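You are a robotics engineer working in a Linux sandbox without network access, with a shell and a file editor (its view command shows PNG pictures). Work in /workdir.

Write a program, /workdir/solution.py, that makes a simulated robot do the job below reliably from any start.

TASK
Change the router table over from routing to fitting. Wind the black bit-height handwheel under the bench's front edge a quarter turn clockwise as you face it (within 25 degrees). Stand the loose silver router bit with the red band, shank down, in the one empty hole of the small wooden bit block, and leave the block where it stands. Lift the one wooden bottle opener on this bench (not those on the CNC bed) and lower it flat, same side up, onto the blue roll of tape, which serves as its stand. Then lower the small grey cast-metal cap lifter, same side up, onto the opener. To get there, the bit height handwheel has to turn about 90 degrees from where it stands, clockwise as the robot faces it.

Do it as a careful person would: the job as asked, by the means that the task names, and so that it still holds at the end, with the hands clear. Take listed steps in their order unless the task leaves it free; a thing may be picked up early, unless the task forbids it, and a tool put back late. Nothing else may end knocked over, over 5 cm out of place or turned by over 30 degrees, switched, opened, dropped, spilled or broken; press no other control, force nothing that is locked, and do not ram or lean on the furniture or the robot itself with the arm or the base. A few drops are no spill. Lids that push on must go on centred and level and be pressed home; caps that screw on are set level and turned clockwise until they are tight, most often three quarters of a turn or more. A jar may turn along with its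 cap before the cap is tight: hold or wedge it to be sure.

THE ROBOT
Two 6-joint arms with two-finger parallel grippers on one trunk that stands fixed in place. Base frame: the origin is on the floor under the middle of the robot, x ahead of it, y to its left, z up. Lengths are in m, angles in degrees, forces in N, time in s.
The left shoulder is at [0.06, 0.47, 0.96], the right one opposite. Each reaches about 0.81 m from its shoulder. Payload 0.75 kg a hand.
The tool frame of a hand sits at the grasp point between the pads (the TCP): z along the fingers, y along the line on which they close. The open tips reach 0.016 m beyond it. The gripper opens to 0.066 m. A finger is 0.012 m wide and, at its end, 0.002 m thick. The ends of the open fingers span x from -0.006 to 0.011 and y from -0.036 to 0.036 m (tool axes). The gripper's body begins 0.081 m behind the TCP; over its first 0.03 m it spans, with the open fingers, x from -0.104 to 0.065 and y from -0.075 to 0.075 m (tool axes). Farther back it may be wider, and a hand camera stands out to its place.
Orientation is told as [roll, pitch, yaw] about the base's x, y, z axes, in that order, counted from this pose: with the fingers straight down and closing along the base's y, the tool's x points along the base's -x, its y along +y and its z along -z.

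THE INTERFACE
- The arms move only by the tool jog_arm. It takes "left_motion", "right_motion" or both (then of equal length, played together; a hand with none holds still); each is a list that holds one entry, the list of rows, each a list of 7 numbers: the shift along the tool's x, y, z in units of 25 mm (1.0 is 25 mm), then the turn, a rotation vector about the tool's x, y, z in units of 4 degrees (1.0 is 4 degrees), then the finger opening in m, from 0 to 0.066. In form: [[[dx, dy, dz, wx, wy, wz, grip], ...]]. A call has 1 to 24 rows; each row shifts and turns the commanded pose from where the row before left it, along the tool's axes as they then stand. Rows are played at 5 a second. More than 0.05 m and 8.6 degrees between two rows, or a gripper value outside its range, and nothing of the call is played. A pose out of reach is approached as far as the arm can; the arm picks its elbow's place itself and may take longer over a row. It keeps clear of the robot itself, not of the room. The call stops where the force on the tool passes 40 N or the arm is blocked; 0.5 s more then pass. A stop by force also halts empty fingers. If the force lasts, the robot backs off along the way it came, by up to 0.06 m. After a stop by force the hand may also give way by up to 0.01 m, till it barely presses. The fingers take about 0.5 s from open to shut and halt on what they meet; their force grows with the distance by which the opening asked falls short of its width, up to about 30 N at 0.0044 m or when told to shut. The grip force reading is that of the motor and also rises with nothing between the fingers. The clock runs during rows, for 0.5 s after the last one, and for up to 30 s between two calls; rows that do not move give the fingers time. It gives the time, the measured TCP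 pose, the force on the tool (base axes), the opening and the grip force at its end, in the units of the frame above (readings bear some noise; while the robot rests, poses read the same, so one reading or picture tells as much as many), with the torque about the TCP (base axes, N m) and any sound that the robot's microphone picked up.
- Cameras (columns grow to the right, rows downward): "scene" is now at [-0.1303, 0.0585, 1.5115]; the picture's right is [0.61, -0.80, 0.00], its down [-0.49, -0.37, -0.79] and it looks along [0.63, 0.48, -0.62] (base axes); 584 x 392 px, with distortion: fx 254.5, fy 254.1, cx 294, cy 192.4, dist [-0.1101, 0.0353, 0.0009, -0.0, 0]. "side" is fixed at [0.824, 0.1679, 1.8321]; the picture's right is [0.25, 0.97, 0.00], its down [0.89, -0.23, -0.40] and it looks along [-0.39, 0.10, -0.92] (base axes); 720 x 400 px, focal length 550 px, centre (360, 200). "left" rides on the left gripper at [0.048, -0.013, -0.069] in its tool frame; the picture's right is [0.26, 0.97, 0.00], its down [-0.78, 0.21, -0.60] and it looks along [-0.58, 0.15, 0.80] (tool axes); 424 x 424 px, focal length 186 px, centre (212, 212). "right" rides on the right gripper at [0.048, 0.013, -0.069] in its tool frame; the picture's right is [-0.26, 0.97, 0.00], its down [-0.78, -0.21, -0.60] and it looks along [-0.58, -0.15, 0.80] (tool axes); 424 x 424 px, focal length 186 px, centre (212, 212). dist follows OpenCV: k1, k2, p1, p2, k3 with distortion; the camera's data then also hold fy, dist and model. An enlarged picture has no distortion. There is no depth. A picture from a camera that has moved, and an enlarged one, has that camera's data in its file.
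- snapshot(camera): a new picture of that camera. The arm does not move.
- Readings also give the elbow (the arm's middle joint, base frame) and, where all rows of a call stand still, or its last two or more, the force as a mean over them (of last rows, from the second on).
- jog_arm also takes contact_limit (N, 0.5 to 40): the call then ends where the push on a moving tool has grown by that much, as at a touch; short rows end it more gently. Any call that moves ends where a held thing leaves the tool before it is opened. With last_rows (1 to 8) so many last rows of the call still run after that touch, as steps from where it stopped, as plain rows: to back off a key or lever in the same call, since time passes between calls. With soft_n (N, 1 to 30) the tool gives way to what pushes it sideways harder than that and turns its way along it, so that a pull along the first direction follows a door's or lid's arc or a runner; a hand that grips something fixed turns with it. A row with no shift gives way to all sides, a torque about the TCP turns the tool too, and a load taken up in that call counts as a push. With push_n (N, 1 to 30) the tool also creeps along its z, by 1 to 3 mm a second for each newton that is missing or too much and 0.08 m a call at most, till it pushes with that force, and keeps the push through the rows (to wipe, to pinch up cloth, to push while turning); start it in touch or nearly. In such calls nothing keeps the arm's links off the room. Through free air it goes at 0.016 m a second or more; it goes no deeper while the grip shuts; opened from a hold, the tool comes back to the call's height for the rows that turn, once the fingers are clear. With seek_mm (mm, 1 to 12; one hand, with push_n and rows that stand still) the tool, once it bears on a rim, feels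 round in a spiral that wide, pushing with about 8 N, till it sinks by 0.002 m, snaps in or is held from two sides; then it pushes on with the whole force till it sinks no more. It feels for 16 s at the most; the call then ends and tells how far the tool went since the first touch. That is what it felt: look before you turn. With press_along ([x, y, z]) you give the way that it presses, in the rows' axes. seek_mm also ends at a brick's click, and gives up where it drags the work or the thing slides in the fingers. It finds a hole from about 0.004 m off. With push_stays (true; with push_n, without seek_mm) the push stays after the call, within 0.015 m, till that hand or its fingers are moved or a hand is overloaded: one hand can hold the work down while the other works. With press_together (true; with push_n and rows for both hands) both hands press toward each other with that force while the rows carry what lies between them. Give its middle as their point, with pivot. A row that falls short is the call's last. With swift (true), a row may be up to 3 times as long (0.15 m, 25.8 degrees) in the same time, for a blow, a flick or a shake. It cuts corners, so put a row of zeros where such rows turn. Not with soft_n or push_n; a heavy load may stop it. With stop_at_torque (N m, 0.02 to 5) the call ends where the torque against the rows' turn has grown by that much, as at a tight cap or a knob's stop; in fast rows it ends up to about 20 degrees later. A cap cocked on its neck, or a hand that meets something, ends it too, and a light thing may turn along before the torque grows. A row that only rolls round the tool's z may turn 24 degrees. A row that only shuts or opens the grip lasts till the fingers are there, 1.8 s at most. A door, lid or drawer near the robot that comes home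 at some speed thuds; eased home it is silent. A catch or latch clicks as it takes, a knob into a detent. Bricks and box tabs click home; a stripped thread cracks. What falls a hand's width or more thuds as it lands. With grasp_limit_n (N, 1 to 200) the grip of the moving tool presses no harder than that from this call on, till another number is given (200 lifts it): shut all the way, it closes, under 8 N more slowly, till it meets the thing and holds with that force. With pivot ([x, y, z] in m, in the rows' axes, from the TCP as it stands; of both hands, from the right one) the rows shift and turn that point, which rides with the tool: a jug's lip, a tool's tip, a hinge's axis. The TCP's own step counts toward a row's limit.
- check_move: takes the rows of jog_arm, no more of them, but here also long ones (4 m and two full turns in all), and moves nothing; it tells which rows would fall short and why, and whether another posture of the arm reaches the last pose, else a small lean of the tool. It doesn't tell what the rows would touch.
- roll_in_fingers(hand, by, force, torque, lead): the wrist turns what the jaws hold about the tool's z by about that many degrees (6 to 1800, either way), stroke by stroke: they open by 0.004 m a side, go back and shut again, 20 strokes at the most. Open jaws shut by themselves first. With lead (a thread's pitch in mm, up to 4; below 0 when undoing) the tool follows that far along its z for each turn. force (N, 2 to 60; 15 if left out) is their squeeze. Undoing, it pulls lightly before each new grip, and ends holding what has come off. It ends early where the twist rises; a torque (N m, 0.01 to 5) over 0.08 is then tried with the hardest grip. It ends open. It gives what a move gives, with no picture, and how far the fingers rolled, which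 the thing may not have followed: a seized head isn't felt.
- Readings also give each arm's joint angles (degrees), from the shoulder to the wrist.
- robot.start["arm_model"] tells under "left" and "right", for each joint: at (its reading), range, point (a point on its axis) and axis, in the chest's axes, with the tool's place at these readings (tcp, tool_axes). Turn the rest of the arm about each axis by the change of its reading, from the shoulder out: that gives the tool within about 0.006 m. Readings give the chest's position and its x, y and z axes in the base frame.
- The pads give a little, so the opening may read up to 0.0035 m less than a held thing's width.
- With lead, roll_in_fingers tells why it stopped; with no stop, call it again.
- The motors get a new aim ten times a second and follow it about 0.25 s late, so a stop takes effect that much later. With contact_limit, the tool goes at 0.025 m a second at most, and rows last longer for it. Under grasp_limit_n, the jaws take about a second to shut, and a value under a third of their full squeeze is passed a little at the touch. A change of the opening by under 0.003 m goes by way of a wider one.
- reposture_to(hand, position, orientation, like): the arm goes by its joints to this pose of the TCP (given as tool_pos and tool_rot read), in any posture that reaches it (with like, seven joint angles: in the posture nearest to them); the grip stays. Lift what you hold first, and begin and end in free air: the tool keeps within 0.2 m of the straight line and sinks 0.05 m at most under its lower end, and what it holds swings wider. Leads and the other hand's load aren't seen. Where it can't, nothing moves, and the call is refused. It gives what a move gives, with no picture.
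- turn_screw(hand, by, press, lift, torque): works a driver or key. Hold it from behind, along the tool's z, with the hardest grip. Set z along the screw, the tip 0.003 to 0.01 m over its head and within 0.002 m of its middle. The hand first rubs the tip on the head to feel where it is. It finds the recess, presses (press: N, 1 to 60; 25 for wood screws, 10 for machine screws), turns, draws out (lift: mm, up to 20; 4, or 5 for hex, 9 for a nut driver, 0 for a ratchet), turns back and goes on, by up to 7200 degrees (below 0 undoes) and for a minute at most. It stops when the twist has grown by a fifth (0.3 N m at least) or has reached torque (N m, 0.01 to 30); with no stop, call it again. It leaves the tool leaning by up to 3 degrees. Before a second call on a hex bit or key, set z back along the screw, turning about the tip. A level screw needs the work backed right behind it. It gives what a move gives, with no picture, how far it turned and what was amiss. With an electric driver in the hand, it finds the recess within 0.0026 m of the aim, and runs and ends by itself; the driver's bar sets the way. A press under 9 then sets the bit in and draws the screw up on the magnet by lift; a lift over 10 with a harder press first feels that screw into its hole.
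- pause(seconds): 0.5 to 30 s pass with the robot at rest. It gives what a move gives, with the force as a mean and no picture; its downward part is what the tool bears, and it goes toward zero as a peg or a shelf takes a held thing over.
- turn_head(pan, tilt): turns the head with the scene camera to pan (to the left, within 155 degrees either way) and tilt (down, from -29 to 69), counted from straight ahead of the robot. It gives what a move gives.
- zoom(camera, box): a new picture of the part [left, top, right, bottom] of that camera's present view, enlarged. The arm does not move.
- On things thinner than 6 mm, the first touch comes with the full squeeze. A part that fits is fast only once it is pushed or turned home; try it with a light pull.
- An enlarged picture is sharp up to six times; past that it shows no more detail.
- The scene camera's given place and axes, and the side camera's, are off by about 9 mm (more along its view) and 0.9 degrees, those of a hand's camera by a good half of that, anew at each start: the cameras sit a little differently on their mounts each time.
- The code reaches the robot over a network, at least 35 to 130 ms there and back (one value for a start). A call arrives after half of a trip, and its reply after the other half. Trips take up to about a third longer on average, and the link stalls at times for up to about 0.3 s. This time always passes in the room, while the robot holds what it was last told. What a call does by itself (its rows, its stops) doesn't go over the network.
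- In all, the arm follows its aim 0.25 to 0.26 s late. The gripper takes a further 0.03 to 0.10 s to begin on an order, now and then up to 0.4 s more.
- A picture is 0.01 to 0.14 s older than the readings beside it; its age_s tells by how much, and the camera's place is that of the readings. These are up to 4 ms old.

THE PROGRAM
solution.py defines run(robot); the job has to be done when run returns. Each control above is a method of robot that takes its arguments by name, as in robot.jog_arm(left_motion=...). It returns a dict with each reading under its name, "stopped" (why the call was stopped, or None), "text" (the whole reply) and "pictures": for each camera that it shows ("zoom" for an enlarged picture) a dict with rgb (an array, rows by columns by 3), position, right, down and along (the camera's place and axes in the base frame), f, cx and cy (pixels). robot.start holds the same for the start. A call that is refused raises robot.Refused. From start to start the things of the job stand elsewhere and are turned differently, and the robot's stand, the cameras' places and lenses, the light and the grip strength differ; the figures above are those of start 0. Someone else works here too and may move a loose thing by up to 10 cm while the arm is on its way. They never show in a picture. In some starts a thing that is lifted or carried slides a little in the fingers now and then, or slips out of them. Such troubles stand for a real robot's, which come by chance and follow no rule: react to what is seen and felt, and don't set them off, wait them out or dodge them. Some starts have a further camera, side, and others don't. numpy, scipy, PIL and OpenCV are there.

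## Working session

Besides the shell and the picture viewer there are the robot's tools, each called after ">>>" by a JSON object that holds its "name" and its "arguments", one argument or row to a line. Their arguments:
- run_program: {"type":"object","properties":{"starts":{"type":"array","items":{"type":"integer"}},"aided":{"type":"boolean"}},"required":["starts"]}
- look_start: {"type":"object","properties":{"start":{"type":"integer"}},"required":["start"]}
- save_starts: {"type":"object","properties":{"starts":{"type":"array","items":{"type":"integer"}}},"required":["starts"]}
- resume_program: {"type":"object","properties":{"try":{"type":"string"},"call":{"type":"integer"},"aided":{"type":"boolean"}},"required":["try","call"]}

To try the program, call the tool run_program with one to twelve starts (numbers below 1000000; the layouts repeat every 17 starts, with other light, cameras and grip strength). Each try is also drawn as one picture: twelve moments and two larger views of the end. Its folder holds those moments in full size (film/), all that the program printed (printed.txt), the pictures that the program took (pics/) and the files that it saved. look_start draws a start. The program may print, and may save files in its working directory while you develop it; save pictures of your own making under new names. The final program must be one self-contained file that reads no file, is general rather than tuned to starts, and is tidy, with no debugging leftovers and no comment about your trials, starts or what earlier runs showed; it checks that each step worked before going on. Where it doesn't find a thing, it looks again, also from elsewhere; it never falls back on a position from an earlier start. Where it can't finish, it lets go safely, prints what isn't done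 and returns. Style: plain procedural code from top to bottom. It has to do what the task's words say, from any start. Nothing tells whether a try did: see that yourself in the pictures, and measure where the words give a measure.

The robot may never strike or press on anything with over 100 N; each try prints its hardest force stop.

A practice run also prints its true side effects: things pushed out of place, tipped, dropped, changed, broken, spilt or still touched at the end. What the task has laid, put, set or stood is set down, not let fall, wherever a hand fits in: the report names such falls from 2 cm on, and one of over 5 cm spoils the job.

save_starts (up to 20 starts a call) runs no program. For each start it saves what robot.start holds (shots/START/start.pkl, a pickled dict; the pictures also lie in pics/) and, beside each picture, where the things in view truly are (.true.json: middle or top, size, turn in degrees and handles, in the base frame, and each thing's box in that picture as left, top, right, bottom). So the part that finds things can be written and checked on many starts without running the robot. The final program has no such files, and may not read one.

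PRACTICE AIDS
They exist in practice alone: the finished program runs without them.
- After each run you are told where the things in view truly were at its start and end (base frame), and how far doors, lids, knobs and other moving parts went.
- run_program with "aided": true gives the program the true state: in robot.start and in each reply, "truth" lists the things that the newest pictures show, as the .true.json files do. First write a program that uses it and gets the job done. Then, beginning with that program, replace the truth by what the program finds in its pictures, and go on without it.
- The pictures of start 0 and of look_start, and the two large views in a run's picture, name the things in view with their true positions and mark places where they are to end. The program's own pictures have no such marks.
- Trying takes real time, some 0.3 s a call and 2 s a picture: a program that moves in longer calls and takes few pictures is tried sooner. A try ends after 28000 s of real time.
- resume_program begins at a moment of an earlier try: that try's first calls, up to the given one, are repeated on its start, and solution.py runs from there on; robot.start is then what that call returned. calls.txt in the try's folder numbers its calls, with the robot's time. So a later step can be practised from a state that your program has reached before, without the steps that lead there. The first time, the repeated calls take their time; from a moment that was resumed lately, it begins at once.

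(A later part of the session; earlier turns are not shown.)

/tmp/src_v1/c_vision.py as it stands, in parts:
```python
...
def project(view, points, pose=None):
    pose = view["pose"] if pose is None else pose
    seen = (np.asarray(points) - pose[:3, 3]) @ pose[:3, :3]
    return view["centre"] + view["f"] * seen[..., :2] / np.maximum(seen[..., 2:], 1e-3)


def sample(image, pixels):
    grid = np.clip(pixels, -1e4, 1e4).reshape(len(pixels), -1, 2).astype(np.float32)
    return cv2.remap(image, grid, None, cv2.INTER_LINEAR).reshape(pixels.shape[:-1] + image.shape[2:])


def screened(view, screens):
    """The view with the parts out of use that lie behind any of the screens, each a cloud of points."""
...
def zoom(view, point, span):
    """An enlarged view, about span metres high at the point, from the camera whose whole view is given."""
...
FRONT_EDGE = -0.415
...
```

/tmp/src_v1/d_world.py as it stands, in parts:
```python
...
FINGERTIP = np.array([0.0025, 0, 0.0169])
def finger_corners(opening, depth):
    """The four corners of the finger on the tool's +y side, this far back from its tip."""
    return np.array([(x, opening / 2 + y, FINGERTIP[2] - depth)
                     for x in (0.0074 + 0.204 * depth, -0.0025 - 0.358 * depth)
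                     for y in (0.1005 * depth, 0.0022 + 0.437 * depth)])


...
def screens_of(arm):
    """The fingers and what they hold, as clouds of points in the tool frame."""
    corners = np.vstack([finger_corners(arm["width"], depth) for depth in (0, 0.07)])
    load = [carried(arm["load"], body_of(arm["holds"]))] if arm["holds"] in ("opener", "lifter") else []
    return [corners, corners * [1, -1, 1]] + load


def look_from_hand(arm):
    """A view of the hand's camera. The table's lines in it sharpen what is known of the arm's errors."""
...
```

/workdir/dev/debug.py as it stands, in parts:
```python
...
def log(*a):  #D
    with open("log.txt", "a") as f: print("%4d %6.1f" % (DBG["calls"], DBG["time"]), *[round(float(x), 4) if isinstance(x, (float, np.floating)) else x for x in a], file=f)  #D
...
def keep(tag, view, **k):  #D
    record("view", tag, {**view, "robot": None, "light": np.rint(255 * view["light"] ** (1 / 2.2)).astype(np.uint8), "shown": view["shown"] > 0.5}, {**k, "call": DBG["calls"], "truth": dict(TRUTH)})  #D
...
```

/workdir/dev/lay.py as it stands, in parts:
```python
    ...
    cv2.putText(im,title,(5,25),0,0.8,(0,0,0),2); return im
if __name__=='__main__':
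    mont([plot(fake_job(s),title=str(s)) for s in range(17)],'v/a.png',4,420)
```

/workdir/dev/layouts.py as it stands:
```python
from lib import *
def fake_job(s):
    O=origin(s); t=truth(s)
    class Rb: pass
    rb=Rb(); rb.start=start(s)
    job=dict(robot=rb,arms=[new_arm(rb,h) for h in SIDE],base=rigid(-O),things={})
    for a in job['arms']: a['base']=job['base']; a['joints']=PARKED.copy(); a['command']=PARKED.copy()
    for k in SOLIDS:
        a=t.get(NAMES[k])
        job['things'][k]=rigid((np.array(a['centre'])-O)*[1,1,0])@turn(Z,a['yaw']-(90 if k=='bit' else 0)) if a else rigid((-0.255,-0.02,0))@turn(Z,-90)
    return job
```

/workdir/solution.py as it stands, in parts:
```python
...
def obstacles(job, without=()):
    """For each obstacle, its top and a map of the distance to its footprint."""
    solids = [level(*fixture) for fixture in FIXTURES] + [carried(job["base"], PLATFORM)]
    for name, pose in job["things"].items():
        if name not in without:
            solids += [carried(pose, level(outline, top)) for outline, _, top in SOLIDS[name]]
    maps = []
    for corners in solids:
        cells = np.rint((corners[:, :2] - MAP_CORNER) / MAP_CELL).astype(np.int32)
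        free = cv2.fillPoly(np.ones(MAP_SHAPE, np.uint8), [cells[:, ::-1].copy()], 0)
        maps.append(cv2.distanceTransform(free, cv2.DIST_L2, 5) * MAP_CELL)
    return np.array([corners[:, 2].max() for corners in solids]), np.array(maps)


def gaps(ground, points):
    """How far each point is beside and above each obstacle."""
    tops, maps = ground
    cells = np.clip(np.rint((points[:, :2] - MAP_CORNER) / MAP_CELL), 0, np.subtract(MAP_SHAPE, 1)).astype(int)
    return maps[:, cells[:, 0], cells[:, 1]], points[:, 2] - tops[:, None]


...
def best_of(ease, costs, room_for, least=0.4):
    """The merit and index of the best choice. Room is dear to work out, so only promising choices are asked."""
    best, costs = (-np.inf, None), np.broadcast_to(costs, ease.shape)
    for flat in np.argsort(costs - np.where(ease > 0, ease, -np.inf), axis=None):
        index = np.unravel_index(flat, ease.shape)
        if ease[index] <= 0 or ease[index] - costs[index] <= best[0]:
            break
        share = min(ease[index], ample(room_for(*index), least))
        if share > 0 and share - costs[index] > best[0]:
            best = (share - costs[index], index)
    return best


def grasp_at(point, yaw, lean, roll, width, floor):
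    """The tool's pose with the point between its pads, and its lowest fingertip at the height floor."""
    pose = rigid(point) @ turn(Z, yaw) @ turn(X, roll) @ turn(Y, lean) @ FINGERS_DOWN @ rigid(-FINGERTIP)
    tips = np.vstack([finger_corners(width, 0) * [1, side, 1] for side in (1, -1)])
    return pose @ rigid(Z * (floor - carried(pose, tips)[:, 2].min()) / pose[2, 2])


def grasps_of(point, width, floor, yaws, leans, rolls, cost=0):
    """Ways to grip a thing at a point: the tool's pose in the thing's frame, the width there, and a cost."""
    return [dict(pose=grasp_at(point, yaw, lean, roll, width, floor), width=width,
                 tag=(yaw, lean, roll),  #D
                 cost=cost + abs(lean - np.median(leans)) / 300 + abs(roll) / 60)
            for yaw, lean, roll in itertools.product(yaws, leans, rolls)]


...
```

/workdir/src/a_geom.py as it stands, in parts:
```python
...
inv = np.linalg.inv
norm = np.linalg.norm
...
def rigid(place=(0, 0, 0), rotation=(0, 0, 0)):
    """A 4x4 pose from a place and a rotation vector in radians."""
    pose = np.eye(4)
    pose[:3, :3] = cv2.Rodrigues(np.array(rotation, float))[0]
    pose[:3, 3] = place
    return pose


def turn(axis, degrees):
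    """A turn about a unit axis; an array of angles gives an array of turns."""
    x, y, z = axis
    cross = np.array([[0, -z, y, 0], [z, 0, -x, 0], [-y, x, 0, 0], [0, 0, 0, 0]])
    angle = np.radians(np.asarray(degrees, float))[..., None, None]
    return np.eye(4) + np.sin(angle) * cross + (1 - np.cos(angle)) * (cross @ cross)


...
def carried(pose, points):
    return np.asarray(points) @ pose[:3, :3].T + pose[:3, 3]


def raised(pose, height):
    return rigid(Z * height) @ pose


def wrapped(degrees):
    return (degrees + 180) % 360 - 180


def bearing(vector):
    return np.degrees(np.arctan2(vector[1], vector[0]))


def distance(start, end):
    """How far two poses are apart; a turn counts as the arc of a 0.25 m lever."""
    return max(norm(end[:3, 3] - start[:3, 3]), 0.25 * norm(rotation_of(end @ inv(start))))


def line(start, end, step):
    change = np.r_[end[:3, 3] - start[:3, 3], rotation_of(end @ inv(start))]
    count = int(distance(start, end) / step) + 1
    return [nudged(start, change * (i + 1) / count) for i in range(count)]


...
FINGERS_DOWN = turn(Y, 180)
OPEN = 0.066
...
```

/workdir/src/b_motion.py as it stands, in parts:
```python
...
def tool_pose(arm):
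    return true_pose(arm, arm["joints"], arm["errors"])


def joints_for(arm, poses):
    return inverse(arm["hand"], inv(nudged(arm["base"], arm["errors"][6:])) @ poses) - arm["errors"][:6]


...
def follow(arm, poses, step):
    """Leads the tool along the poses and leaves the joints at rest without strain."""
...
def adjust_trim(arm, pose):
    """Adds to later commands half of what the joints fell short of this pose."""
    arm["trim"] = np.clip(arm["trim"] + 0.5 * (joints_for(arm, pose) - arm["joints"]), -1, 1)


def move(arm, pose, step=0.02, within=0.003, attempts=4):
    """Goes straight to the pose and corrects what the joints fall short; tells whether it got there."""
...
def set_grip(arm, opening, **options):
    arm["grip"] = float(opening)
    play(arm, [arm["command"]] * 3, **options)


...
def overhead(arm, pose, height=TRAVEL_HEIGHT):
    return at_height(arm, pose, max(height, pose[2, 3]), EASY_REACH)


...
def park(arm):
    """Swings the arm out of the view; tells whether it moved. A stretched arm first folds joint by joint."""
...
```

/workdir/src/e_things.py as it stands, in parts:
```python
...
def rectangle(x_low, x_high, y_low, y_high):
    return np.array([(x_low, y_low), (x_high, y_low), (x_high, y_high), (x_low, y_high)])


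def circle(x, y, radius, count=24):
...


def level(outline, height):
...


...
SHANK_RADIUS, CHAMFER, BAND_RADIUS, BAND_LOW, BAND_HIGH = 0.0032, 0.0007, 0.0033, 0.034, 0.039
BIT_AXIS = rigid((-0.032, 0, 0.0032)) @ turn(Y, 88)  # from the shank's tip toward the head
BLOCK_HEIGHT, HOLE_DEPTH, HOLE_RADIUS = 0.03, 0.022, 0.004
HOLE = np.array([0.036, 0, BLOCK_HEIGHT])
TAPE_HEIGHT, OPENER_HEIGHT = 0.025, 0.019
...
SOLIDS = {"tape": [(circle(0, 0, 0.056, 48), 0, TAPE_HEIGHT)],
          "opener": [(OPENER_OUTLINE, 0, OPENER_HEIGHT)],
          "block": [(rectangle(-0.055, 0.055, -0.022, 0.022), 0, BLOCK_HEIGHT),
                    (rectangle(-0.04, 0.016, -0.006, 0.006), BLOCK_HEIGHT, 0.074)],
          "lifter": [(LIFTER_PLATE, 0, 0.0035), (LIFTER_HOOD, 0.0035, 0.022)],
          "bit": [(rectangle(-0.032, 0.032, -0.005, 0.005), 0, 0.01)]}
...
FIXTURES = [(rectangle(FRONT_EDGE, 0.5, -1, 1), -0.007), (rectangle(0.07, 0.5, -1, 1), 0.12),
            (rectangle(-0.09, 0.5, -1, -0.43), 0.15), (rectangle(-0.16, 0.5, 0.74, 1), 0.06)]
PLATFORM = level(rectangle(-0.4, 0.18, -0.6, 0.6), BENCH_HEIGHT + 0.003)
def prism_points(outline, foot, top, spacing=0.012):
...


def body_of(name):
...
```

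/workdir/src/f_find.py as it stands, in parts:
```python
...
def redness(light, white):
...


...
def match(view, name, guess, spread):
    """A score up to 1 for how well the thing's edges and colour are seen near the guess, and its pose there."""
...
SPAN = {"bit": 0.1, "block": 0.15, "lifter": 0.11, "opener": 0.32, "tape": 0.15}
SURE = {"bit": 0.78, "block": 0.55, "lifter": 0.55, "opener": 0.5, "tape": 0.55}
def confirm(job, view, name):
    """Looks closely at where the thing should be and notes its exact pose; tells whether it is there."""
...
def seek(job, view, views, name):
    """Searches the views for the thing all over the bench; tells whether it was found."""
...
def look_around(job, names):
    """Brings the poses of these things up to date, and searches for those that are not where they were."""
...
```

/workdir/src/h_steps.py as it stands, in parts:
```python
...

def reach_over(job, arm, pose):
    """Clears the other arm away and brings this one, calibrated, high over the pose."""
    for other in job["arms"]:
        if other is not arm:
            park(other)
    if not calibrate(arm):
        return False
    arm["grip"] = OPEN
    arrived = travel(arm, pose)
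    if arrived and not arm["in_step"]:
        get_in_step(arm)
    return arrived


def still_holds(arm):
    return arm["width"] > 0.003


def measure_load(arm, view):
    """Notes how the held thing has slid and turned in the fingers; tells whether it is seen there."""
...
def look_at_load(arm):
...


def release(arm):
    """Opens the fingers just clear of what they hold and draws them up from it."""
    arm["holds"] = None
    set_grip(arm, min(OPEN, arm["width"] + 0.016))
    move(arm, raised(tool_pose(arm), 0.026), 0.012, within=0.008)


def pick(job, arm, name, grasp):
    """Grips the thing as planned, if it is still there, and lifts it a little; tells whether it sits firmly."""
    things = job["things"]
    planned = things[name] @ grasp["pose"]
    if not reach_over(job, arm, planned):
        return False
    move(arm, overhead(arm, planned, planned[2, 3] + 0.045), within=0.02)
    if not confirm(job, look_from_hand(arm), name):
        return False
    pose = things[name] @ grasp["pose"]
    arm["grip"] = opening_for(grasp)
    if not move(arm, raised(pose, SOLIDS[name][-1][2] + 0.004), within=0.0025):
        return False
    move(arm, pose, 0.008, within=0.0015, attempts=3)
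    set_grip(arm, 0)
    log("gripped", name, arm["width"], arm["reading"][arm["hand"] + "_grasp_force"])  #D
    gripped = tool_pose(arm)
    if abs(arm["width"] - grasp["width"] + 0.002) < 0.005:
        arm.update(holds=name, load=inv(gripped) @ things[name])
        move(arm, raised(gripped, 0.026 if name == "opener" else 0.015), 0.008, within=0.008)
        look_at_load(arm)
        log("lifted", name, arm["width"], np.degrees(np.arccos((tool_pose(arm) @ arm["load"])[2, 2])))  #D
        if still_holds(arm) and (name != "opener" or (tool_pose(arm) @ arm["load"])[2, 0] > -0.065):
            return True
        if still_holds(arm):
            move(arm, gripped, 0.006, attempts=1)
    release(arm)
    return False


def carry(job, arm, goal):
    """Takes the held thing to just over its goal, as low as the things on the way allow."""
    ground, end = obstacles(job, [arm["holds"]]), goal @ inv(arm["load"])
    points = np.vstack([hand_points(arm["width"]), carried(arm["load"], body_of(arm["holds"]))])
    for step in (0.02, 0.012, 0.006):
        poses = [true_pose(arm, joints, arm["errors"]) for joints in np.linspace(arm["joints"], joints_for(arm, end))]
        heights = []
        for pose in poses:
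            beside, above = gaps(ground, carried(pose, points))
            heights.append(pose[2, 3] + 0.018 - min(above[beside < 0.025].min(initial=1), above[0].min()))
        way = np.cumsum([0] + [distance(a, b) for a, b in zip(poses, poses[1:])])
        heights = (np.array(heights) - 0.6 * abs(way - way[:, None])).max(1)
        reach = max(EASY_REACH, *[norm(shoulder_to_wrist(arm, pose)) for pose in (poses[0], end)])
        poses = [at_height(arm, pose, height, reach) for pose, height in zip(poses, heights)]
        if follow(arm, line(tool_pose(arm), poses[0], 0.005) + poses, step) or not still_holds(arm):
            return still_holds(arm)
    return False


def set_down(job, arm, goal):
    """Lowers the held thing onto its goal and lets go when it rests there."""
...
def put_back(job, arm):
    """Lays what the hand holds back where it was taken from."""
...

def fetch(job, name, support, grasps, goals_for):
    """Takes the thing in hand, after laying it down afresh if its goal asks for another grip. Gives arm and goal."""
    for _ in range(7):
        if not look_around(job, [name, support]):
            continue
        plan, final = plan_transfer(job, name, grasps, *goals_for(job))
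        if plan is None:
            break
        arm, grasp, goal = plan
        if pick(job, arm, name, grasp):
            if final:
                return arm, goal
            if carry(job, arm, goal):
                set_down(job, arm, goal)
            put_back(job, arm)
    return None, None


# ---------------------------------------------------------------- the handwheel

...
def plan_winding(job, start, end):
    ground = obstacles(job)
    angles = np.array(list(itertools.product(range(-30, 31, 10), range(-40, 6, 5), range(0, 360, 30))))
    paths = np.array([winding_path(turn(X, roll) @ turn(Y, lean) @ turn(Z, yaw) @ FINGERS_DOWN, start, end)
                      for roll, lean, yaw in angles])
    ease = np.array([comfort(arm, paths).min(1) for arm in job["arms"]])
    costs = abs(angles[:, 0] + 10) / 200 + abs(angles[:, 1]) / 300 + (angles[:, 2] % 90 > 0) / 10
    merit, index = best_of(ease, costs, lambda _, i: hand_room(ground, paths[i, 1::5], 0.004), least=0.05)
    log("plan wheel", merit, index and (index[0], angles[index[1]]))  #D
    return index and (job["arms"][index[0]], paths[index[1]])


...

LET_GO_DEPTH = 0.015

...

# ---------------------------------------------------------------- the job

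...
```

View /workdir/v/a.png

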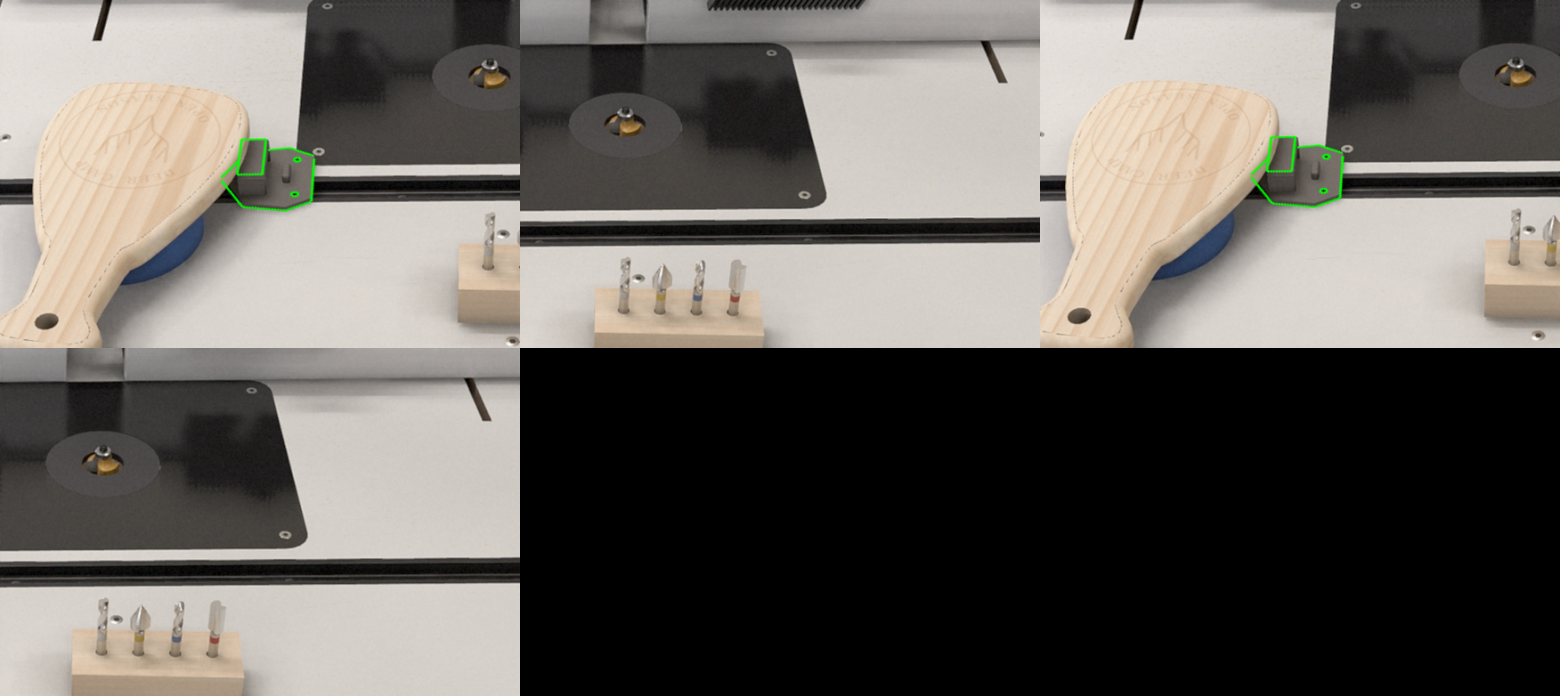

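```bash
cd /workdir && sed -n '177,215p' runs/020_start12/log.txt | cut -c1-250; grep -n "look \|plan\|transfer" runs/020_start12/log.txt | head -12 | cut -c1-160; tail -3 runs/020_start12/printed.txt
```

```text
 166  255.4   candidate lifter 0.292 [-0.135   0.1625] 36
 166  255.4   candidate lifter 0.288 [-0.085 -0.12 ] 120
 166  255.4   candidate lifter 0.271 [-0.085  -0.1125] 72
 167  255.4   match lifter 0.75 1.0 [0.955  0.0327 0.    ] [ 0.      0.     -0.8587]
 168  255.4   match lifter 0.29 1.0 [-0.9402 -0.8205  0.    ] [ 0.      0.     -1.8758]
 168  255.4   match lifter 0.32 1.0 [2.105  0.0583 0.    ] [  0.       0.     -10.7414]
 169  255.4   match lifter 0.4 1.0 [-2.4532 -0.1318  0.    ] [ 0.      0.     -7.0957]
 169  255.4   match lifter 0.46 1.0 [1.328  1.8187 0.    ] [0.     0.     9.5537]
 169  255.4   match lifter 0.45 1.0 [3.131  1.3667 0.    ] [0.     0.     1.2881]
 170  255.4   match lifter 0.25 1.0 [-1.4521 -0.6643  0.    ] [ 0.      0.     -0.0257]
 170  255.4 things {'tape': (-0.1839, 0.2646, 0.0, -1), 'opener': (-0.203, 0.2661, 0.025, -10), 'block': (-0.2581, -0.0211, 0.0, -92), 'lifter': (-0.129, 0.1675, 0.0, -1)} missing []
 170  255.4 transfer lifter -inf None
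 170  255.4 transfer lifter -inf None
22:  20   18.4 plan wheel 0.8833 (np.int64(1), array([-20, -20,   0]))
24:  26   34.0   look right 74 1.0 [2.908  1.7378 1.8584] [ 0.8569  2.0981 -1.0136]
25:  28   38.7   look right 267 0.7952 [ 1.0052 -1.4776 -0.3857] [0.1512 0.0301 0.0584]
26:  30   43.8   look right 226 0.914 [-1.2419 -0.3533 -0.4216] [0.1979 0.0335 0.2477]
35:  41   68.3 transfer bit -inf None
36:  41   68.3 transfer bit 0.6397 ('right', (0, -45, 0), array([-0.244, -0.23 ,  0.   ]), -75, 'ease', np.float64(1.0), 'room', np.float64(0.95), np.float64(0.
38:  45   83.8   look right 134 0.7273 [-0.1966 -0.0851 -0.1196] [ 0.0308 -0.0185 -0.0146]
47:  54   97.2   look right 110 0.4216 [0. 0. 0.] [ 0. -0.  0.]
50:  58  104.7   look right 76 0.7324 [ 0.1839  0.0844 -0.6954] [ 0.1067 -0.0587  0.0564]
58:  68  120.9 transfer bit 0.9831 ('right', (0, 32, 0), array([-0.2535, -0.052 ,  0.0469]), 65, 'ease', np.float64(1.0), 'room', np.float64(0.99), np.float64(1
60:  72  130.3   look right 109 0.9074 [-0.4985 -0.2371  0.7456] [ 0.0375 -0.0666  0.2654]
67:  79  140.1   look right 67 0.6364 [ 0.1473 -0.117   0.1185] [ 0.0312 -0.0241 -0.0244]
Not done: laying the cap lifter on the opener
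```

```bash
cd /workdir && rm -rf /tmp/src_v2 && cp -r src /tmp/src_v2 && cat > src/g_plan.py <<'E'


# ---------------------------------------------------------------- planning

MAP_CORNER, MAP_CELL, MAP_SHAPE = np.array([-0.9, -1.0]), 0.003, (400, 667)
# The joint angles that a plan may use at all, and those within which the arm is at ease.
LEAST, MOST = np.array([-130, -100, 27, -170, 3, -171]), np.array([130, 69, 160, 170, 124, 171])
EASY_LOW, EASY_HIGH = np.array([-110, -94, 51, -140, 30, -153]), np.array([110, 62, 134, 140, 104, 153])
HAND_BODY = np.vstack([prism_points(rectangle(*outline), foot, top) for outline, foot, top in (
    ((-0.024, 0.024, -0.075, 0.075), -0.095, -0.064), ((0.044, 0.066, -0.027, 0.027), -0.095, -0.068),
    ((-0.104, -0.05, -0.023, 0.023), -0.125, -0.081), ((-0.03, 0.03, -0.03, 0.03), -0.23, -0.11))])
TAKING_GAP, LEAVING_GAP = 0.016, 0.008
NO_PLAN = dict(merit=-np.inf, final=False)


def merit_of(share):
    """1 for all of a wanted margin, falling ever faster with less of it; too little rules a choice out."""
    return np.where(share > 0.12, 1 + np.log(np.clip(share, 0.1, 1)), -np.inf)


@functools.lru_cache
def hand_points(opening):
    finger = np.vstack([finger_corners(min(opening, OPEN), depth) for depth in np.arange(0, 0.075, 0.008)])
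    return np.vstack([finger, finger * [1, -1, 1], HAND_BODY])


def obstacles(job, without=()):
    """For each obstacle, its top and a map of the distance to its footprint."""
    solids = [level(*fixture) for fixture in FIXTURES] + [carried(job["base"], PLATFORM)]
    for name, pose in job["things"].items():
        if name not in without:
            solids += [carried(pose, level(outline, top)) for outline, _, top in SOLIDS[name]]
    maps = []
    for corners in solids:
        cells = np.rint((corners[:, :2] - MAP_CORNER) / MAP_CELL).astype(np.int32)
        free = cv2.fillPoly(np.ones(MAP_SHAPE, np.uint8), [cells[:, ::-1].copy()], 0)
        maps.append(cv2.distanceTransform(free, cv2.DIST_L2, 5) * MAP_CELL)
    return np.array([corners[:, 2].max() for corners in solids]), np.array(maps)


def gaps(ground, points):
    """How far each point is beside and above each obstacle."""
    tops, maps = ground
    cells = np.clip(np.rint((points[:, :2] - MAP_CORNER) / MAP_CELL), 0, np.subtract(MAP_SHAPE, 1)).astype(int)
    return maps[:, cells[:, 0], cells[:, 1]], points[:, 2] - tops[:, None]


def hand_room(ground, pose, opening):
    """The merit of the hand's clearance; more of it is wanted farther from the fingertips."""
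    points = hand_points(opening)
    beside, above = gaps(ground, carried(pose, points))
    clearance = np.hypot(beside, np.maximum(above, 0)).min(0) - 0.001
    return float(merit_of((clearance / (0.004 + 0.13 * norm(points - FINGERTIP, axis=1))).min()))


def body_room(ground, name, poses, wanted):
    """For each pose of the thing, the merit of its distance from the other things."""
    body = body_of(name)
    return merit_of(np.array([gaps(ground, carried(pose, body))[0][1:].min() for pose in poses]) / wanted)


def comfort(arm, poses):
    """The merit of the joints' distance from their ends and from straight, in the poses and above them."""
    joints, above = joints_for(arm, np.asarray(poses)), joints_for(arm, raised(np.asarray(poses), 0.1))
    both = np.array([joints, joints + wrapped(above - joints) * [0, 0, 0, 1, 1, 1]])
    return merit_of(np.minimum((both - LEAST) / (EASY_LOW - LEAST), (MOST - both) / (MOST - EASY_HIGH)).min((0, -1)))


def best_of(ease, costs, room_for):
    """The merit and index of the best choice. Room is dear to work out, so only promising choices are asked."""
    best, costs = (-np.inf, None), np.broadcast_to(costs, ease.shape)
    for flat in np.argsort(costs - ease, axis=None):
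        index = np.unravel_index(flat, ease.shape)
        if ease[index] - costs[index] <= best[0]:
            break
        merit = min(ease[index], room_for(*index)) - costs[index]
        if merit > best[0]:
            best = (merit, index)
    return best


def grasp_at(point, yaw, lean, roll, width, floor):
    """The tool's pose with the point between its pads, and its lowest fingertip at the height floor."""
    pose = rigid(point) @ turn(Z, yaw) @ turn(X, roll) @ turn(Y, lean) @ FINGERS_DOWN @ rigid(-FINGERTIP)
    tips = np.vstack([finger_corners(width, 0) * [1, side, 1] for side in (1, -1)])
    return pose @ rigid(Z * (floor - carried(pose, tips)[:, 2].min()) / pose[2, 2])


def grasps_of(point, width, floor, yaws, leans, rolls, cost=0):
    """Ways to grip a thing at a point: the tool's pose in the thing's frame, the width there, and a cost."""
    return [dict(pose=grasp_at(point, yaw, lean, roll, width, floor), width=width,
                 tag=(yaw, lean, roll),  #D
                 cost=cost + abs(lean - np.median(leans)) / 300 + abs(roll) / 60)
            for yaw, lean, roll in itertools.product(yaws, leans, rolls)]


BIT_HEAD, OPENER_WAIST = (0.023, 0, 0.005), (-0.096, 0, 0.009)
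OPENER_BALANCE, OPENER_PIVOT = 0.022 * X, 0.07 * X
LEANS = range(-45, 46, 5)
# Grips for shifting a thing on the bench, and grips for bringing it to where the job wants it.
SHIFTING = {"bit": grasps_of(BIT_HEAD, 0.0095, 0, (0, 180), LEANS, range(-20, 21, 5)),
            "opener": grasps_of(OPENER_WAIST, 0.051, 0.002, (0, 180), range(-35, 36, 5), (-8, 0, 8)),
            "lifter": grasps_of((0, 0.0095, 0.012), 0.041, 0.005, (90, 270), LEANS, range(-12, 13, 4))
            + grasps_of((0, 0.0095, 0.018), 0.019, 0.01, (0, 180), LEANS, range(-12, 13, 4), cost=0.15)}
PLACING = {"bit": grasps_of(BIT_HEAD, 0.0095, 0, [0], range(24, 39, 2), [0]),
           # Only leaning fingers that bear on both its neck and its flared end keep the opener from swinging down.
           "opener": grasps_of(OPENER_WAIST, 0.051, 0.001, [0], range(-36, -21, 2), (-4, 0, 4))
           + grasps_of(OPENER_WAIST, 0.051, 0.001, [180], range(22, 37, 2), (-4, 0, 4), cost=0.1),
           "lifter": SHIFTING["lifter"]}


def best_transfer(job, name, grasps, goals, goal_costs):
    """The best plan for taking the thing to one of the goals."""
    ground, holds = obstacles(job, [name]), np.array([grasp["pose"] for grasp in grasps])
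    starts, ends = job["things"][name] @ holds, goals @ holds[:, None]
    ease = np.array([np.minimum(comfort(arm, starts)[:, None], comfort(arm, ends)) for arm in job["arms"]])
    costs = np.array([grasp["cost"] for grasp in grasps])[:, None] + goal_costs
    costs = np.array([costs + 0.08 * (not arm["calibrated"]) for arm in job["arms"]])
    rooms = np.array([hand_room(ground, start, grasp["width"] + TAKING_GAP) for start, grasp in zip(starts, grasps)])
    merit, index = best_of(np.minimum(ease, rooms[:, None]), costs,
                           lambda _, i, k: hand_room(ground, ends[i, k], grasps[i]["width"] + LEAVING_GAP))
    if index is None:
        return NO_PLAN
    return dict(merit=merit, name=name, arm=job["arms"][index[0]], grasp=grasps[index[1]], goal=goals[index[2]],
                why=np.round([ease[index], rooms[index[1]], hand_room(ground, ends[index[1:]], grasps[index[1]]["width"] + LEAVING_GAP)], 2),  #D
                final=False)


def turned_on(thing, own_point, place, turns):
    """The thing's poses, turned by each of these angles, with its own point at the place."""
    return rigid(place) @ turn(Z, bearing(thing[:2, 0]) + turns) @ rigid(-own_point)


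def spare_places(job, name):
    """Poses on free parts of the top that the thing can be shifted to, and their merits. The opener only swivels."""
    here, ground = job["things"][name], obstacles(job, [name])
    if name == "opener":
        turns = np.arange(10, 160, 10)
        sweeps = [turned_on(here, OPENER_PIVOT, carried(here, OPENER_PIVOT), way * turns) for way in (1, -1)]
        merits = [np.minimum.accumulate(body_room(ground, name, sweep, 0.02)) - turns / 400 for sweep in sweeps]
        places = np.vstack(sweeps)
        return places, np.minimum(np.hstack(merits), merit_of(((places @ [*OPENER_BALANCE, 1])[:, 0] - FRONT_EDGE) / 0.03 - 0.6))
    places = np.vstack([rigid((x, y, 0)) @ turn(Z, range(0, 360, 15))
                        for x in np.arange(-0.365, -0.18, 0.026) for y in np.arange(-0.38, 0.6, 0.03)])
    costs = np.array([0.3 * distance(here, place) for place in places]) + abs(places[:, 0, 3] + 0.24)
    return places, body_room(ground, name, places, 0.04) - costs


def onward_merits(job, name, places, goals, goal_costs):
    """For each of the places, the merit of taking the thing from there to a goal."""
    ground, ways = obstacles(job, [name]), []
    for arm, grasp in itertools.product(job["arms"], PLACING[name]):
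        ends = goals @ grasp["pose"]
        merit, _ = best_of(comfort(arm, ends), goal_costs,
                           lambda k: hand_room(ground, ends[k], grasp["width"] + LEAVING_GAP))
        ways.append((1 - merit + grasp["cost"], arm, grasp))
    costs, arms, grasps = zip(*sorted(ways, key=lambda way: way[0])[:8])
    ease = np.array([comfort(arm, places @ grasp["pose"]) for arm, grasp in zip(arms, grasps)]).T
    return np.array([best_of(ease[k], costs, lambda i: hand_room(
        ground, place @ grasps[i]["pose"], grasps[i]["width"] + TAKING_GAP))[0] for k, place in enumerate(places)])


def plan_transfer(job, later, name, goals, goal_costs):
    """A plan for bringing the thing to a goal on the bench as it will be later, or for shifting it now to ease that."""
    plan = best_transfer(later, name, PLACING[name], goals, goal_costs)
    if plan["merit"] < 0.1:
        places, merits = spare_places(job, name)
        free = np.isfinite(merits)
        merits[free] += onward_merits(later, name, places[free], goals, goal_costs)
        best = np.argsort(-merits)[:800]
        detour = best_transfer(job, name, SHIFTING[name], places[best], 2 - merits[best])
        if detour["merit"] > plan["merit"] + 0.15:
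            return detour
    return plan if plan is NO_PLAN else dict(plan, final=True)
E
python3 - <<'E'
import re
p='/workdir/src/h_steps.py'; s=open(p).read()
a=s.index('def release(arm):'); b=s.index('def carry(job')
s=s[:a]+'''def release(arm):
    """Opens the fingers just clear of what they hold and draws them up from it."""
    arm["holds"] = None
    set_grip(arm, min(OPEN, arm["width"] + PADS_GIVE + LEAVING_GAP))
    move(arm, raised(tool_pose(arm), 0.026), 0.008, within=0.008)


def grip(job, arm, name, grasp):
    """Shuts the fingers on the thing as planned, if it is still there; tells whether they have it."""
    things = job["things"]
    planned = things[name] @ grasp["pose"]
    if not reach_over(job, arm, planned):
        return False
    move(arm, overhead(arm, planned, planned[2, 3] + 0.045), within=0.02)
    if not confirm(job, look_from_hand(arm), name):
        return False
    pose = things[name] @ grasp["pose"]
    arm["grip"] = min(OPEN, grasp["width"] + TAKING_GAP)
    if not move(arm, raised(pose, SOLIDS[name][-1][2] + 0.004), within=0.0025):
        return False
    move(arm, pose, 0.008, within=0.0015, attempts=3)
    set_grip(arm, 0)
    log("gripped", name, arm["width"], arm["reading"][arm["hand"] + "_grasp_force"])  #D
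    if abs(arm["width"] + PADS_GIVE - grasp["width"]) > 0.005:
        release(arm)
        return False
    arm.update(holds=name, load=inv(tool_pose(arm)) @ things[name])
    return True


def lift(arm):
    """Lifts the gripped thing a little and tells whether it sits firmly; if not, it is let down again."""
    gripped, long = tool_pose(arm), arm["holds"] == "opener"
    move(arm, raised(gripped, 0.026 if long else 0.015), 0.008, within=0.008)
    look_at_load(arm)
    log("lifted", arm["holds"], arm["width"], np.degrees(np.arccos((tool_pose(arm) @ arm["load"])[2, 2])))  #D
    if still_holds(arm) and not (long and (tool_pose(arm) @ arm["load"])[2, 0] < -0.065):
        return True
    if still_holds(arm):
        move(arm, gripped, 0.006, attempts=1)
    release(arm)
    return False


def swivel(job, arm, goal):
    """Turns the gripped opener where it lies, about its wide end."""
    pivot = rigid(OPENER_PIVOT)
    poses = line(job["things"]["opener"] @ pivot, goal @ pivot, 0.005) @ inv(arm["load"] @ pivot)
    follow(arm, raised(poses, 0.003), 0.008)
    job["things"]["opener"] = goal
    release(arm)


'''+s[b:]
s=s.replace('''def reach_over(job''','''PADS_GIVE = 0.002


def reach_over(job''',1)
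a=s.index('def fetch(job'); b=s.index('# ---------------------------------------------------------------- the handwheel')
s=s[:a]+'''def fetch(job, needed, plan_for):
    """Takes a thing in hand, after any shifting that its plan asks for first. Gives the arm and the goal."""
    for _ in range(8):
        if not look_around(job, needed):
            continue
        plan = plan_for(job)
        if plan is NO_PLAN:
            break
        arm, goal = plan["arm"], plan["goal"]
        log("PLAN", plan["name"], plan["final"], plan["merit"], arm["hand"], plan["grasp"]["tag"], goal[:3, 3], round(bearing(goal[:2, 0])), plan["why"])  #D
        if not grip(job, arm, plan["name"], plan["grasp"]):
            continue
        if plan["name"] == "opener" and not plan["final"]:
            swivel(job, arm, goal)
        elif lift(arm):
            if plan["final"]:
                return arm, goal
            if carry(job, arm, goal):
                set_down(job, arm, goal)
            put_back(job, arm)
    return None, None


def bring(job, arm, support, goal):
    """Carries the held thing over its goal, and follows its support if that has been moved. Gives the goal or None."""
    for _ in range(3):
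        if comfort(arm, goal @ inv(arm["load"])) == -np.inf or not carry(job, arm, goal):
            break
        before = job["things"][support]
        view = screened(job["scene"], [carried(tool_pose(arm), points) for points in screens_of(arm) + [HAND_BODY]])
        if not confirm(job, view, support):
            seek(job, view, [zoom(view, before[:3, 3], 0.42)], support)
        shift = carried(job["things"][support] @ inv(before), goal[:3, 3]) - goal[:3, 3]
        log("support moved", shift * 1e3)  #D
        goal = rigid(shift) @ goal
        if norm(shift) < 0.01:
            return goal
    return None


'''+s[b:]
s=s.replace('''lambda _, i: hand_room(ground, paths[i, 1::5], 0.004), least=0.05)''','''lambda _, i: min(hand_room(ground, pose, 0.004) for pose in paths[i, 1::5]))''')
a=s.index('LET_GO_DEPTH = 0.015'); b=s.index('# ---------------------------------------------------------------- the job')
s=s[:a]+'''HOVER, PRESS, LET_GO_DEPTH = 0.004, 0.004, 0.015


def plan_bit(job):
    """The bit may stand turned any way, but the hand should not come from where the other bits hide the hole."""
    turns = np.arange(-180, 180, 5)
    goals = job["things"]["block"] @ rigid(HOLE - LET_GO_DEPTH * Z) @ turn(Z, turns) @ inv(BIT_AXIS)
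    return plan_transfer(job, job, "bit", goals, np.interp(abs(turns), (25, 60), (2, 0)))


def band_depth(view, block):
    """How deep the bit stands in the hole, told by the height at which its red band shows over it."""
    mouth = carried(block, HOLE)
    toward = carried(turn(Z, bearing(view["pose"][:3, 3] - mouth)), X)
    depths = np.arange(-0.01, HOLE_DEPTH + 0.008, 0.0005)
    strip = (mouth + np.pi / 4 * BAND_RADIUS * toward + ((BAND_LOW + BAND_HIGH) / 2 - depths)[:, None, None] * Z
             + np.linspace(-0.005, 0.005, 20)[:, None] * np.cross(Z, toward))
    red = np.convolve(redness(sample(view["light"], project(view, strip)), view["white"]).mean(1), [0.1] * 10, "same")
    log("  band", red.max(), depths[red.argmax()])  #D
    return depths[red.argmax()] if red.max() > 0.15 else -np.inf


def tip_over_hole(arm, block):
    return (inv(block) @ tool_pose(arm) @ arm["load"] @ BIT_AXIS)[:3, 3] - HOLE


def sight_block(arm, guess):
    """The block's pose as this hand sees it past the held bit, or None; and how deep the bit shows in it."""
    close = zoom(look_from_hand(arm), carried(guess, HOLE + 0.005 * Z), 0.11)
    bit = carried(tool_pose(arm) @ arm["load"] @ BIT_AXIS, prism_points(circle(0, 0, SHANK_RADIUS), 0, BAND_HIGH))
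    score, block = match(screened(close, [bit]), "block", guess, np.diag([0.003, 0.003, 0.001, 0.005, 0.005, 0.03]))
    keep("sight", close, guess=guess, pose=block)  #D
    if score < SURE["block"] or not still_holds(arm):
        return None, 0
    if tip_over_hole(arm, block)[2] > -0.0003:
        measure_load(arm, close)
    return block, band_depth(close, block)


def insert(job, arm, goal):
    """Aims the shank at the hole and lowers it lightly, again and again until it sinks in; tells whether it did."""
    block, aim, height, before = job["things"]["block"], np.zeros(3), 2 * HOVER, np.inf
    at_mouth = raised(inv(block) @ goal, LET_GO_DEPTH)
    for _ in range(60):
        pose = block @ rigid(aim + height * Z) @ at_mouth @ inv(arm["load"])
        move(arm, pose, 0.003, attempts=1)
        block, depth = sight_block(arm, block)
        if block is None:
            break
        tip = tip_over_hole(arm, block)
        log("TIP", height, tip * 1e3, np.degrees((inv(block) @ tool_pose(arm) @ arm["load"] @ BIT_AXIS)[:2, 2]), "aim", aim[:2] * 1e3, "depth", depth)  #D
        if min(depth, -tip[2]) > LET_GO_DEPTH - 0.004:
            return True
        if height > 0:
            if norm(tip - aim - height * Z) > 0.002:
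                adjust_trim(arm, pose)
            height = -PRESS if norm(tip[:2]) < 0.003 and tip[2] < 0.007 else HOVER
        elif tip[2] < min(-0.0015, before - 0.001) and depth > -tip[2] - 0.005:
            height = max(tip[2] - 0.008, -LET_GO_DEPTH)
        else:
            aim, height = np.clip(aim - 0.5 * tip * [1, 1, 0], -0.002, 0.002), HOVER
        before = tip[2]
    return False


def bit_is_seated(job):
    close = zoom(job["scene"], carried(job["things"]["block"], HOLE), SPAN["bit"])
    keep("seated", close)  #D
    return band_depth(close, job["things"]["block"]) > HOLE_DEPTH - 0.004


def seat_bit(job):
    for _ in range(4):
        arm, goal = fetch(job, ["bit", "block"], plan_bit)
        if arm is None:
            break
        goal = bring(job, arm, "block", goal)
        if goal is not None and insert(job, arm, goal):
            release(arm)
            del job["things"]["bit"]
        put_back(job, arm)
        park(arm)
        if look_around(job, ["block"]) and bit_is_seated(job):
            return True
    return False


# ---------------------------------------------------------------- the stack

TURNS = np.arange(-180, 180, 10)


def plan_lifter(job, later=None):
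    things = (later or job)["things"]
    place = carried(things["opener"], OPENER_BALANCE / 2 + OPENER_HEIGHT * Z)
    return plan_transfer(job, later or job, "lifter", turned_on(things["lifter"], 0 * X, place, TURNS), abs(TURNS) / 400)


def plan_opener(job):
    """A plan for the opener, or first for laying the cap lifter aside if the opener would then be in its way."""
    things = job["things"]
    goals = turned_on(things["opener"], OPENER_BALANCE, things["tape"][:3, 3] + TAPE_HEIGHT * Z, TURNS)
    room = np.maximum(body_room(obstacles(job, ["opener", "tape"]), "opener", goals, 0.05), -5)
    plan = plan_transfer(job, job, "opener", goals, abs(TURNS) / 400 + 0.4 * (1 - room))
    if plan["final"] and "lifter" in things:
        later = dict(job, things=dict(things, opener=plan["goal"]))
        early = plan_lifter(job, later)
        if not early["final"] and early["merit"] > plan_lifter(later)["merit"] + 0.3:
            return early
    return plan


def stack(job, name, support, plan_for):
    """Lays the thing on its support and looks whether it lies there."""
    for _ in range(4):
        arm, goal = fetch(job, [name, support], plan_for)
        if arm is None:
            break
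        goal = bring(job, arm, support, goal)
        if goal is None:
            put_back(job, arm)
            continue
        keep("s hover " + name, zoom(job["scene"], goal[:3, 3], 0.3), things=dict(job["things"]), pose=tool_pose(arm) @ arm["load"])  #D
        set_down(job, arm, goal)
        if look_around(job, [name]) and norm(job["things"][name][:3, 3] - goal[:3, 3]) < 0.02:
            return True
    return False


def lay_opener(job):
    return stack(job, "opener", "tape", plan_opener)


def lay_lifter(job):
    return stack(job, "lifter", "opener", plan_lifter)


'''+s[b:]
open(p,'w').write(s)
E
cat > dev/pp.py <<'E'
from layouts import *
def story(job):
    out=[]; worst=1
    for k,f in (('bit',plan_bit),('opener',plan_opener),('lifter',plan_lifter)):
      for n in range(5):
        p=f(job)
        if p is NO_PLAN: out.append('FAIL '+k); worst=-9; break
        out.append('%s%s %.1f %s%s (%.2f %.2f %d)%s'%(p['name'][:2],'!' if p['final'] else '~',p['merit'],p['arm']['hand'][0],str(p['grasp']['tag']).replace(' ',''),*p['goal'][:2,3],bearing(p['goal'][:2,2 if k=='bit' and p['final'] else 0]),' %s'%p['why'] if p['why'].min()<0.5 else ''))
        worst=min(worst,p['why'].min())
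        job['things'][p['name']]=p['goal']
        if p['final']: break
      if k=='bit': del job['things']['bit']
      if k=='opener' and p is NO_PLAN: break
    return worst,' | '.join(out)
def one(s):
    job=fake_job(s); t=time.time()
    for a in job['arms']: a['calibrated']=True
    return '%d %s %.0fs'%(s,story(job)[1],time.time()-t)
if __name__=='__main__':
    import multiprocessing as mp
    cv2.setNumThreads(0)
    for r in mp.Pool(2).imap(one,[int(a) for a in sys.argv[1:]] or range(17)): print(r,flush=True)
E
OMP_NUM_THREADS=1 python3 dev/pp.py
```

```text
0 bi~ 0.2 l(180,35,-5) (-0.36 0.04 59) | bi! 0.9 l(0,24,0) (-0.25 -0.05 -135) | op! 0.5 l(0,-24,4) (-0.20 0.28 -50) | li! 0.7 l(0,35,0) (-0.19 0.27 133) 5s
1 bi~ 0.4 l(0,-45,0) (-0.36 -0.08 -90) | bi! 0.8 r(0,26,0) (-0.25 -0.05 -119) | op! 0.6 l(0,-28,0) (-0.20 0.28 -29) | li! 0.7 l(0,-35,0) (-0.19 0.27 -29) 4s
2 bi~ 0.7 r(0,-45,0) (-0.23 -0.26 -75) | bi! 1.0 r(0,32,0) (-0.25 -0.05 -115) | op! 0.6 l(0,-28,0) (-0.21 0.26 -5) | li! 0.8 l(180,-25,0) (-0.19 0.26 169) 3s
3 bi~ 0.7 r(180,35,0) (-0.23 -0.20 -45) | bi! 1.0 r(0,32,0) (-0.26 -0.05 -69) | op! 0.8 l(0,-30,0) (-0.17 0.39 -90) | li! 0.8 l(0,-20,0) (-0.17 0.38 -110) 6s
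4 bi~ 0.6 l(180,35,0) (-0.36 -0.05 -75) | bi! 1.0 r(0,32,0) (-0.25 -0.05 -99) | op! 0.3 l(0,-30,0) (-0.19 0.24 10) | li! 0.8 l(180,-30,0) (-0.17 0.24 175) 4s
5 bi~ 0.7 r(180,35,0) (-0.23 -0.20 -45) | bi! 1.0 r(0,32,0) (-0.26 -0.05 -69) | op! 0.8 l(0,-30,0) (-0.17 0.31 -90) | li! 0.8 l(180,-5,0) (-0.17 0.30 176) 5s
6 bi~ 0.7 l(180,35,0) (-0.31 -0.11 -30) | bi! 1.0 r(0,28,0) (-0.26 -0.05 -84) | op! 0.5 l(0,-30,0) (-0.21 0.26 10) | li! 0.8 l(0,-5,0) (-0.19 0.26 29) 4s
7 bi~ 0.7 l(180,35,0) (-0.31 -0.11 -30) | bi! 1.0 r(0,28,0) (-0.26 -0.05 -84) | op! 0.6 l(0,-28,0) (-0.19 0.32 -29) | li! 0.8 l(0,-5,0) (-0.18 0.32 -57) 5s
8 bi~ 0.6 l(180,35,0) (-0.36 -0.08 -75) | bi! 1.0 r(0,32,0) (-0.25 -0.05 -99) | op~ 0.2 l(180,0,0) (-0.34 0.50 -118) | op! 0.6 l(0,-22,0) (-0.20 0.28 -58) | li! 0.7 l(0,-25,0) (-0.19 0.27 -58) 4s
9 bi~ 0.2 r(0,-30,-10) (-0.34 0.01 75) | bi! 1.0 r(0,34,0) (-0.25 -0.05 -135) | op! 0.7 r(0,-26,0) (-0.33 0.26 22) | li! 0.3 r(270,-25,0) (-0.32 0.26 103) [0.49 1.   0.37] 4s
10 bi~ 0.7 r(0,-45,0) (-0.23 -0.26 -75) | bi! 1.0 r(0,32,0) (-0.25 -0.05 -115) | op! 0.6 l(0,-22,0) (-0.19 0.35 33) | li! 0.6 l(180,-45,-4) (-0.19 0.35 -164) 4s
11 bi~ 0.5 l(180,35,0) (-0.36 0.07 59) | bi! 0.9 l(0,30,0) (-0.25 -0.05 -165) | op! 0.6 l(0,-30,0) (-0.21 0.32 29) | li! 0.7 l(180,-40,0) (-0.20 0.33 -160) 4s
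12 bi~ 0.7 r(0,-45,0) (-0.23 -0.26 -75) | bi! 1.0 r(0,32,0) (-0.25 -0.05 -115) | op! 0.6 l(0,-28,0) (-0.21 0.27 -10) | li! 0.6 l(0,-45,0) (-0.19 0.27 -3) 4s
13 bi~ 0.7 r(180,35,0) (-0.23 -0.20 59) | bi! 1.0 r(0,32,0) (-0.25 -0.05 -135) | op~ -1.8 l(180,0,0) (-0.35 0.39 109) | op! 0.6 r(0,-30,0) (-0.20 0.25 29) | li! 0.5 r(180,-30,-8) (-0.19 0.26 -141) 5s
14 bi~ 0.6 l(180,35,0) (-0.36 -0.02 -75) | bi! 1.0 r(0,32,0) (-0.25 -0.05 -110) | op! 0.6 l(0,-30,0) (-0.21 0.26 1) | li! 0.3 l(270,-20,0) (-0.19 0.26 69) [0.87 1.   0.37] 5s
15 bi~ 0.6 l(180,35,0) (-0.36 -0.05 -75) | bi! 1.0 r(0,32,0) (-0.25 -0.05 -99) | op! 0.7 l(0,-30,0) (-0.17 0.32 -70) | li! 0.7 l(180,-25,0) (-0.17 0.31 114) 6s
16 bi~ 0.8 r(180,35,0) (-0.23 -0.17 -30) | bi! 1.0 r(0,30,0) (-0.26 -0.05 -89) | op! 0.7 l(0,-30,0) (-0.20 0.28 -59) | li! 0.8 l(180,0,0) (-0.19 0.27 179) 6s
```

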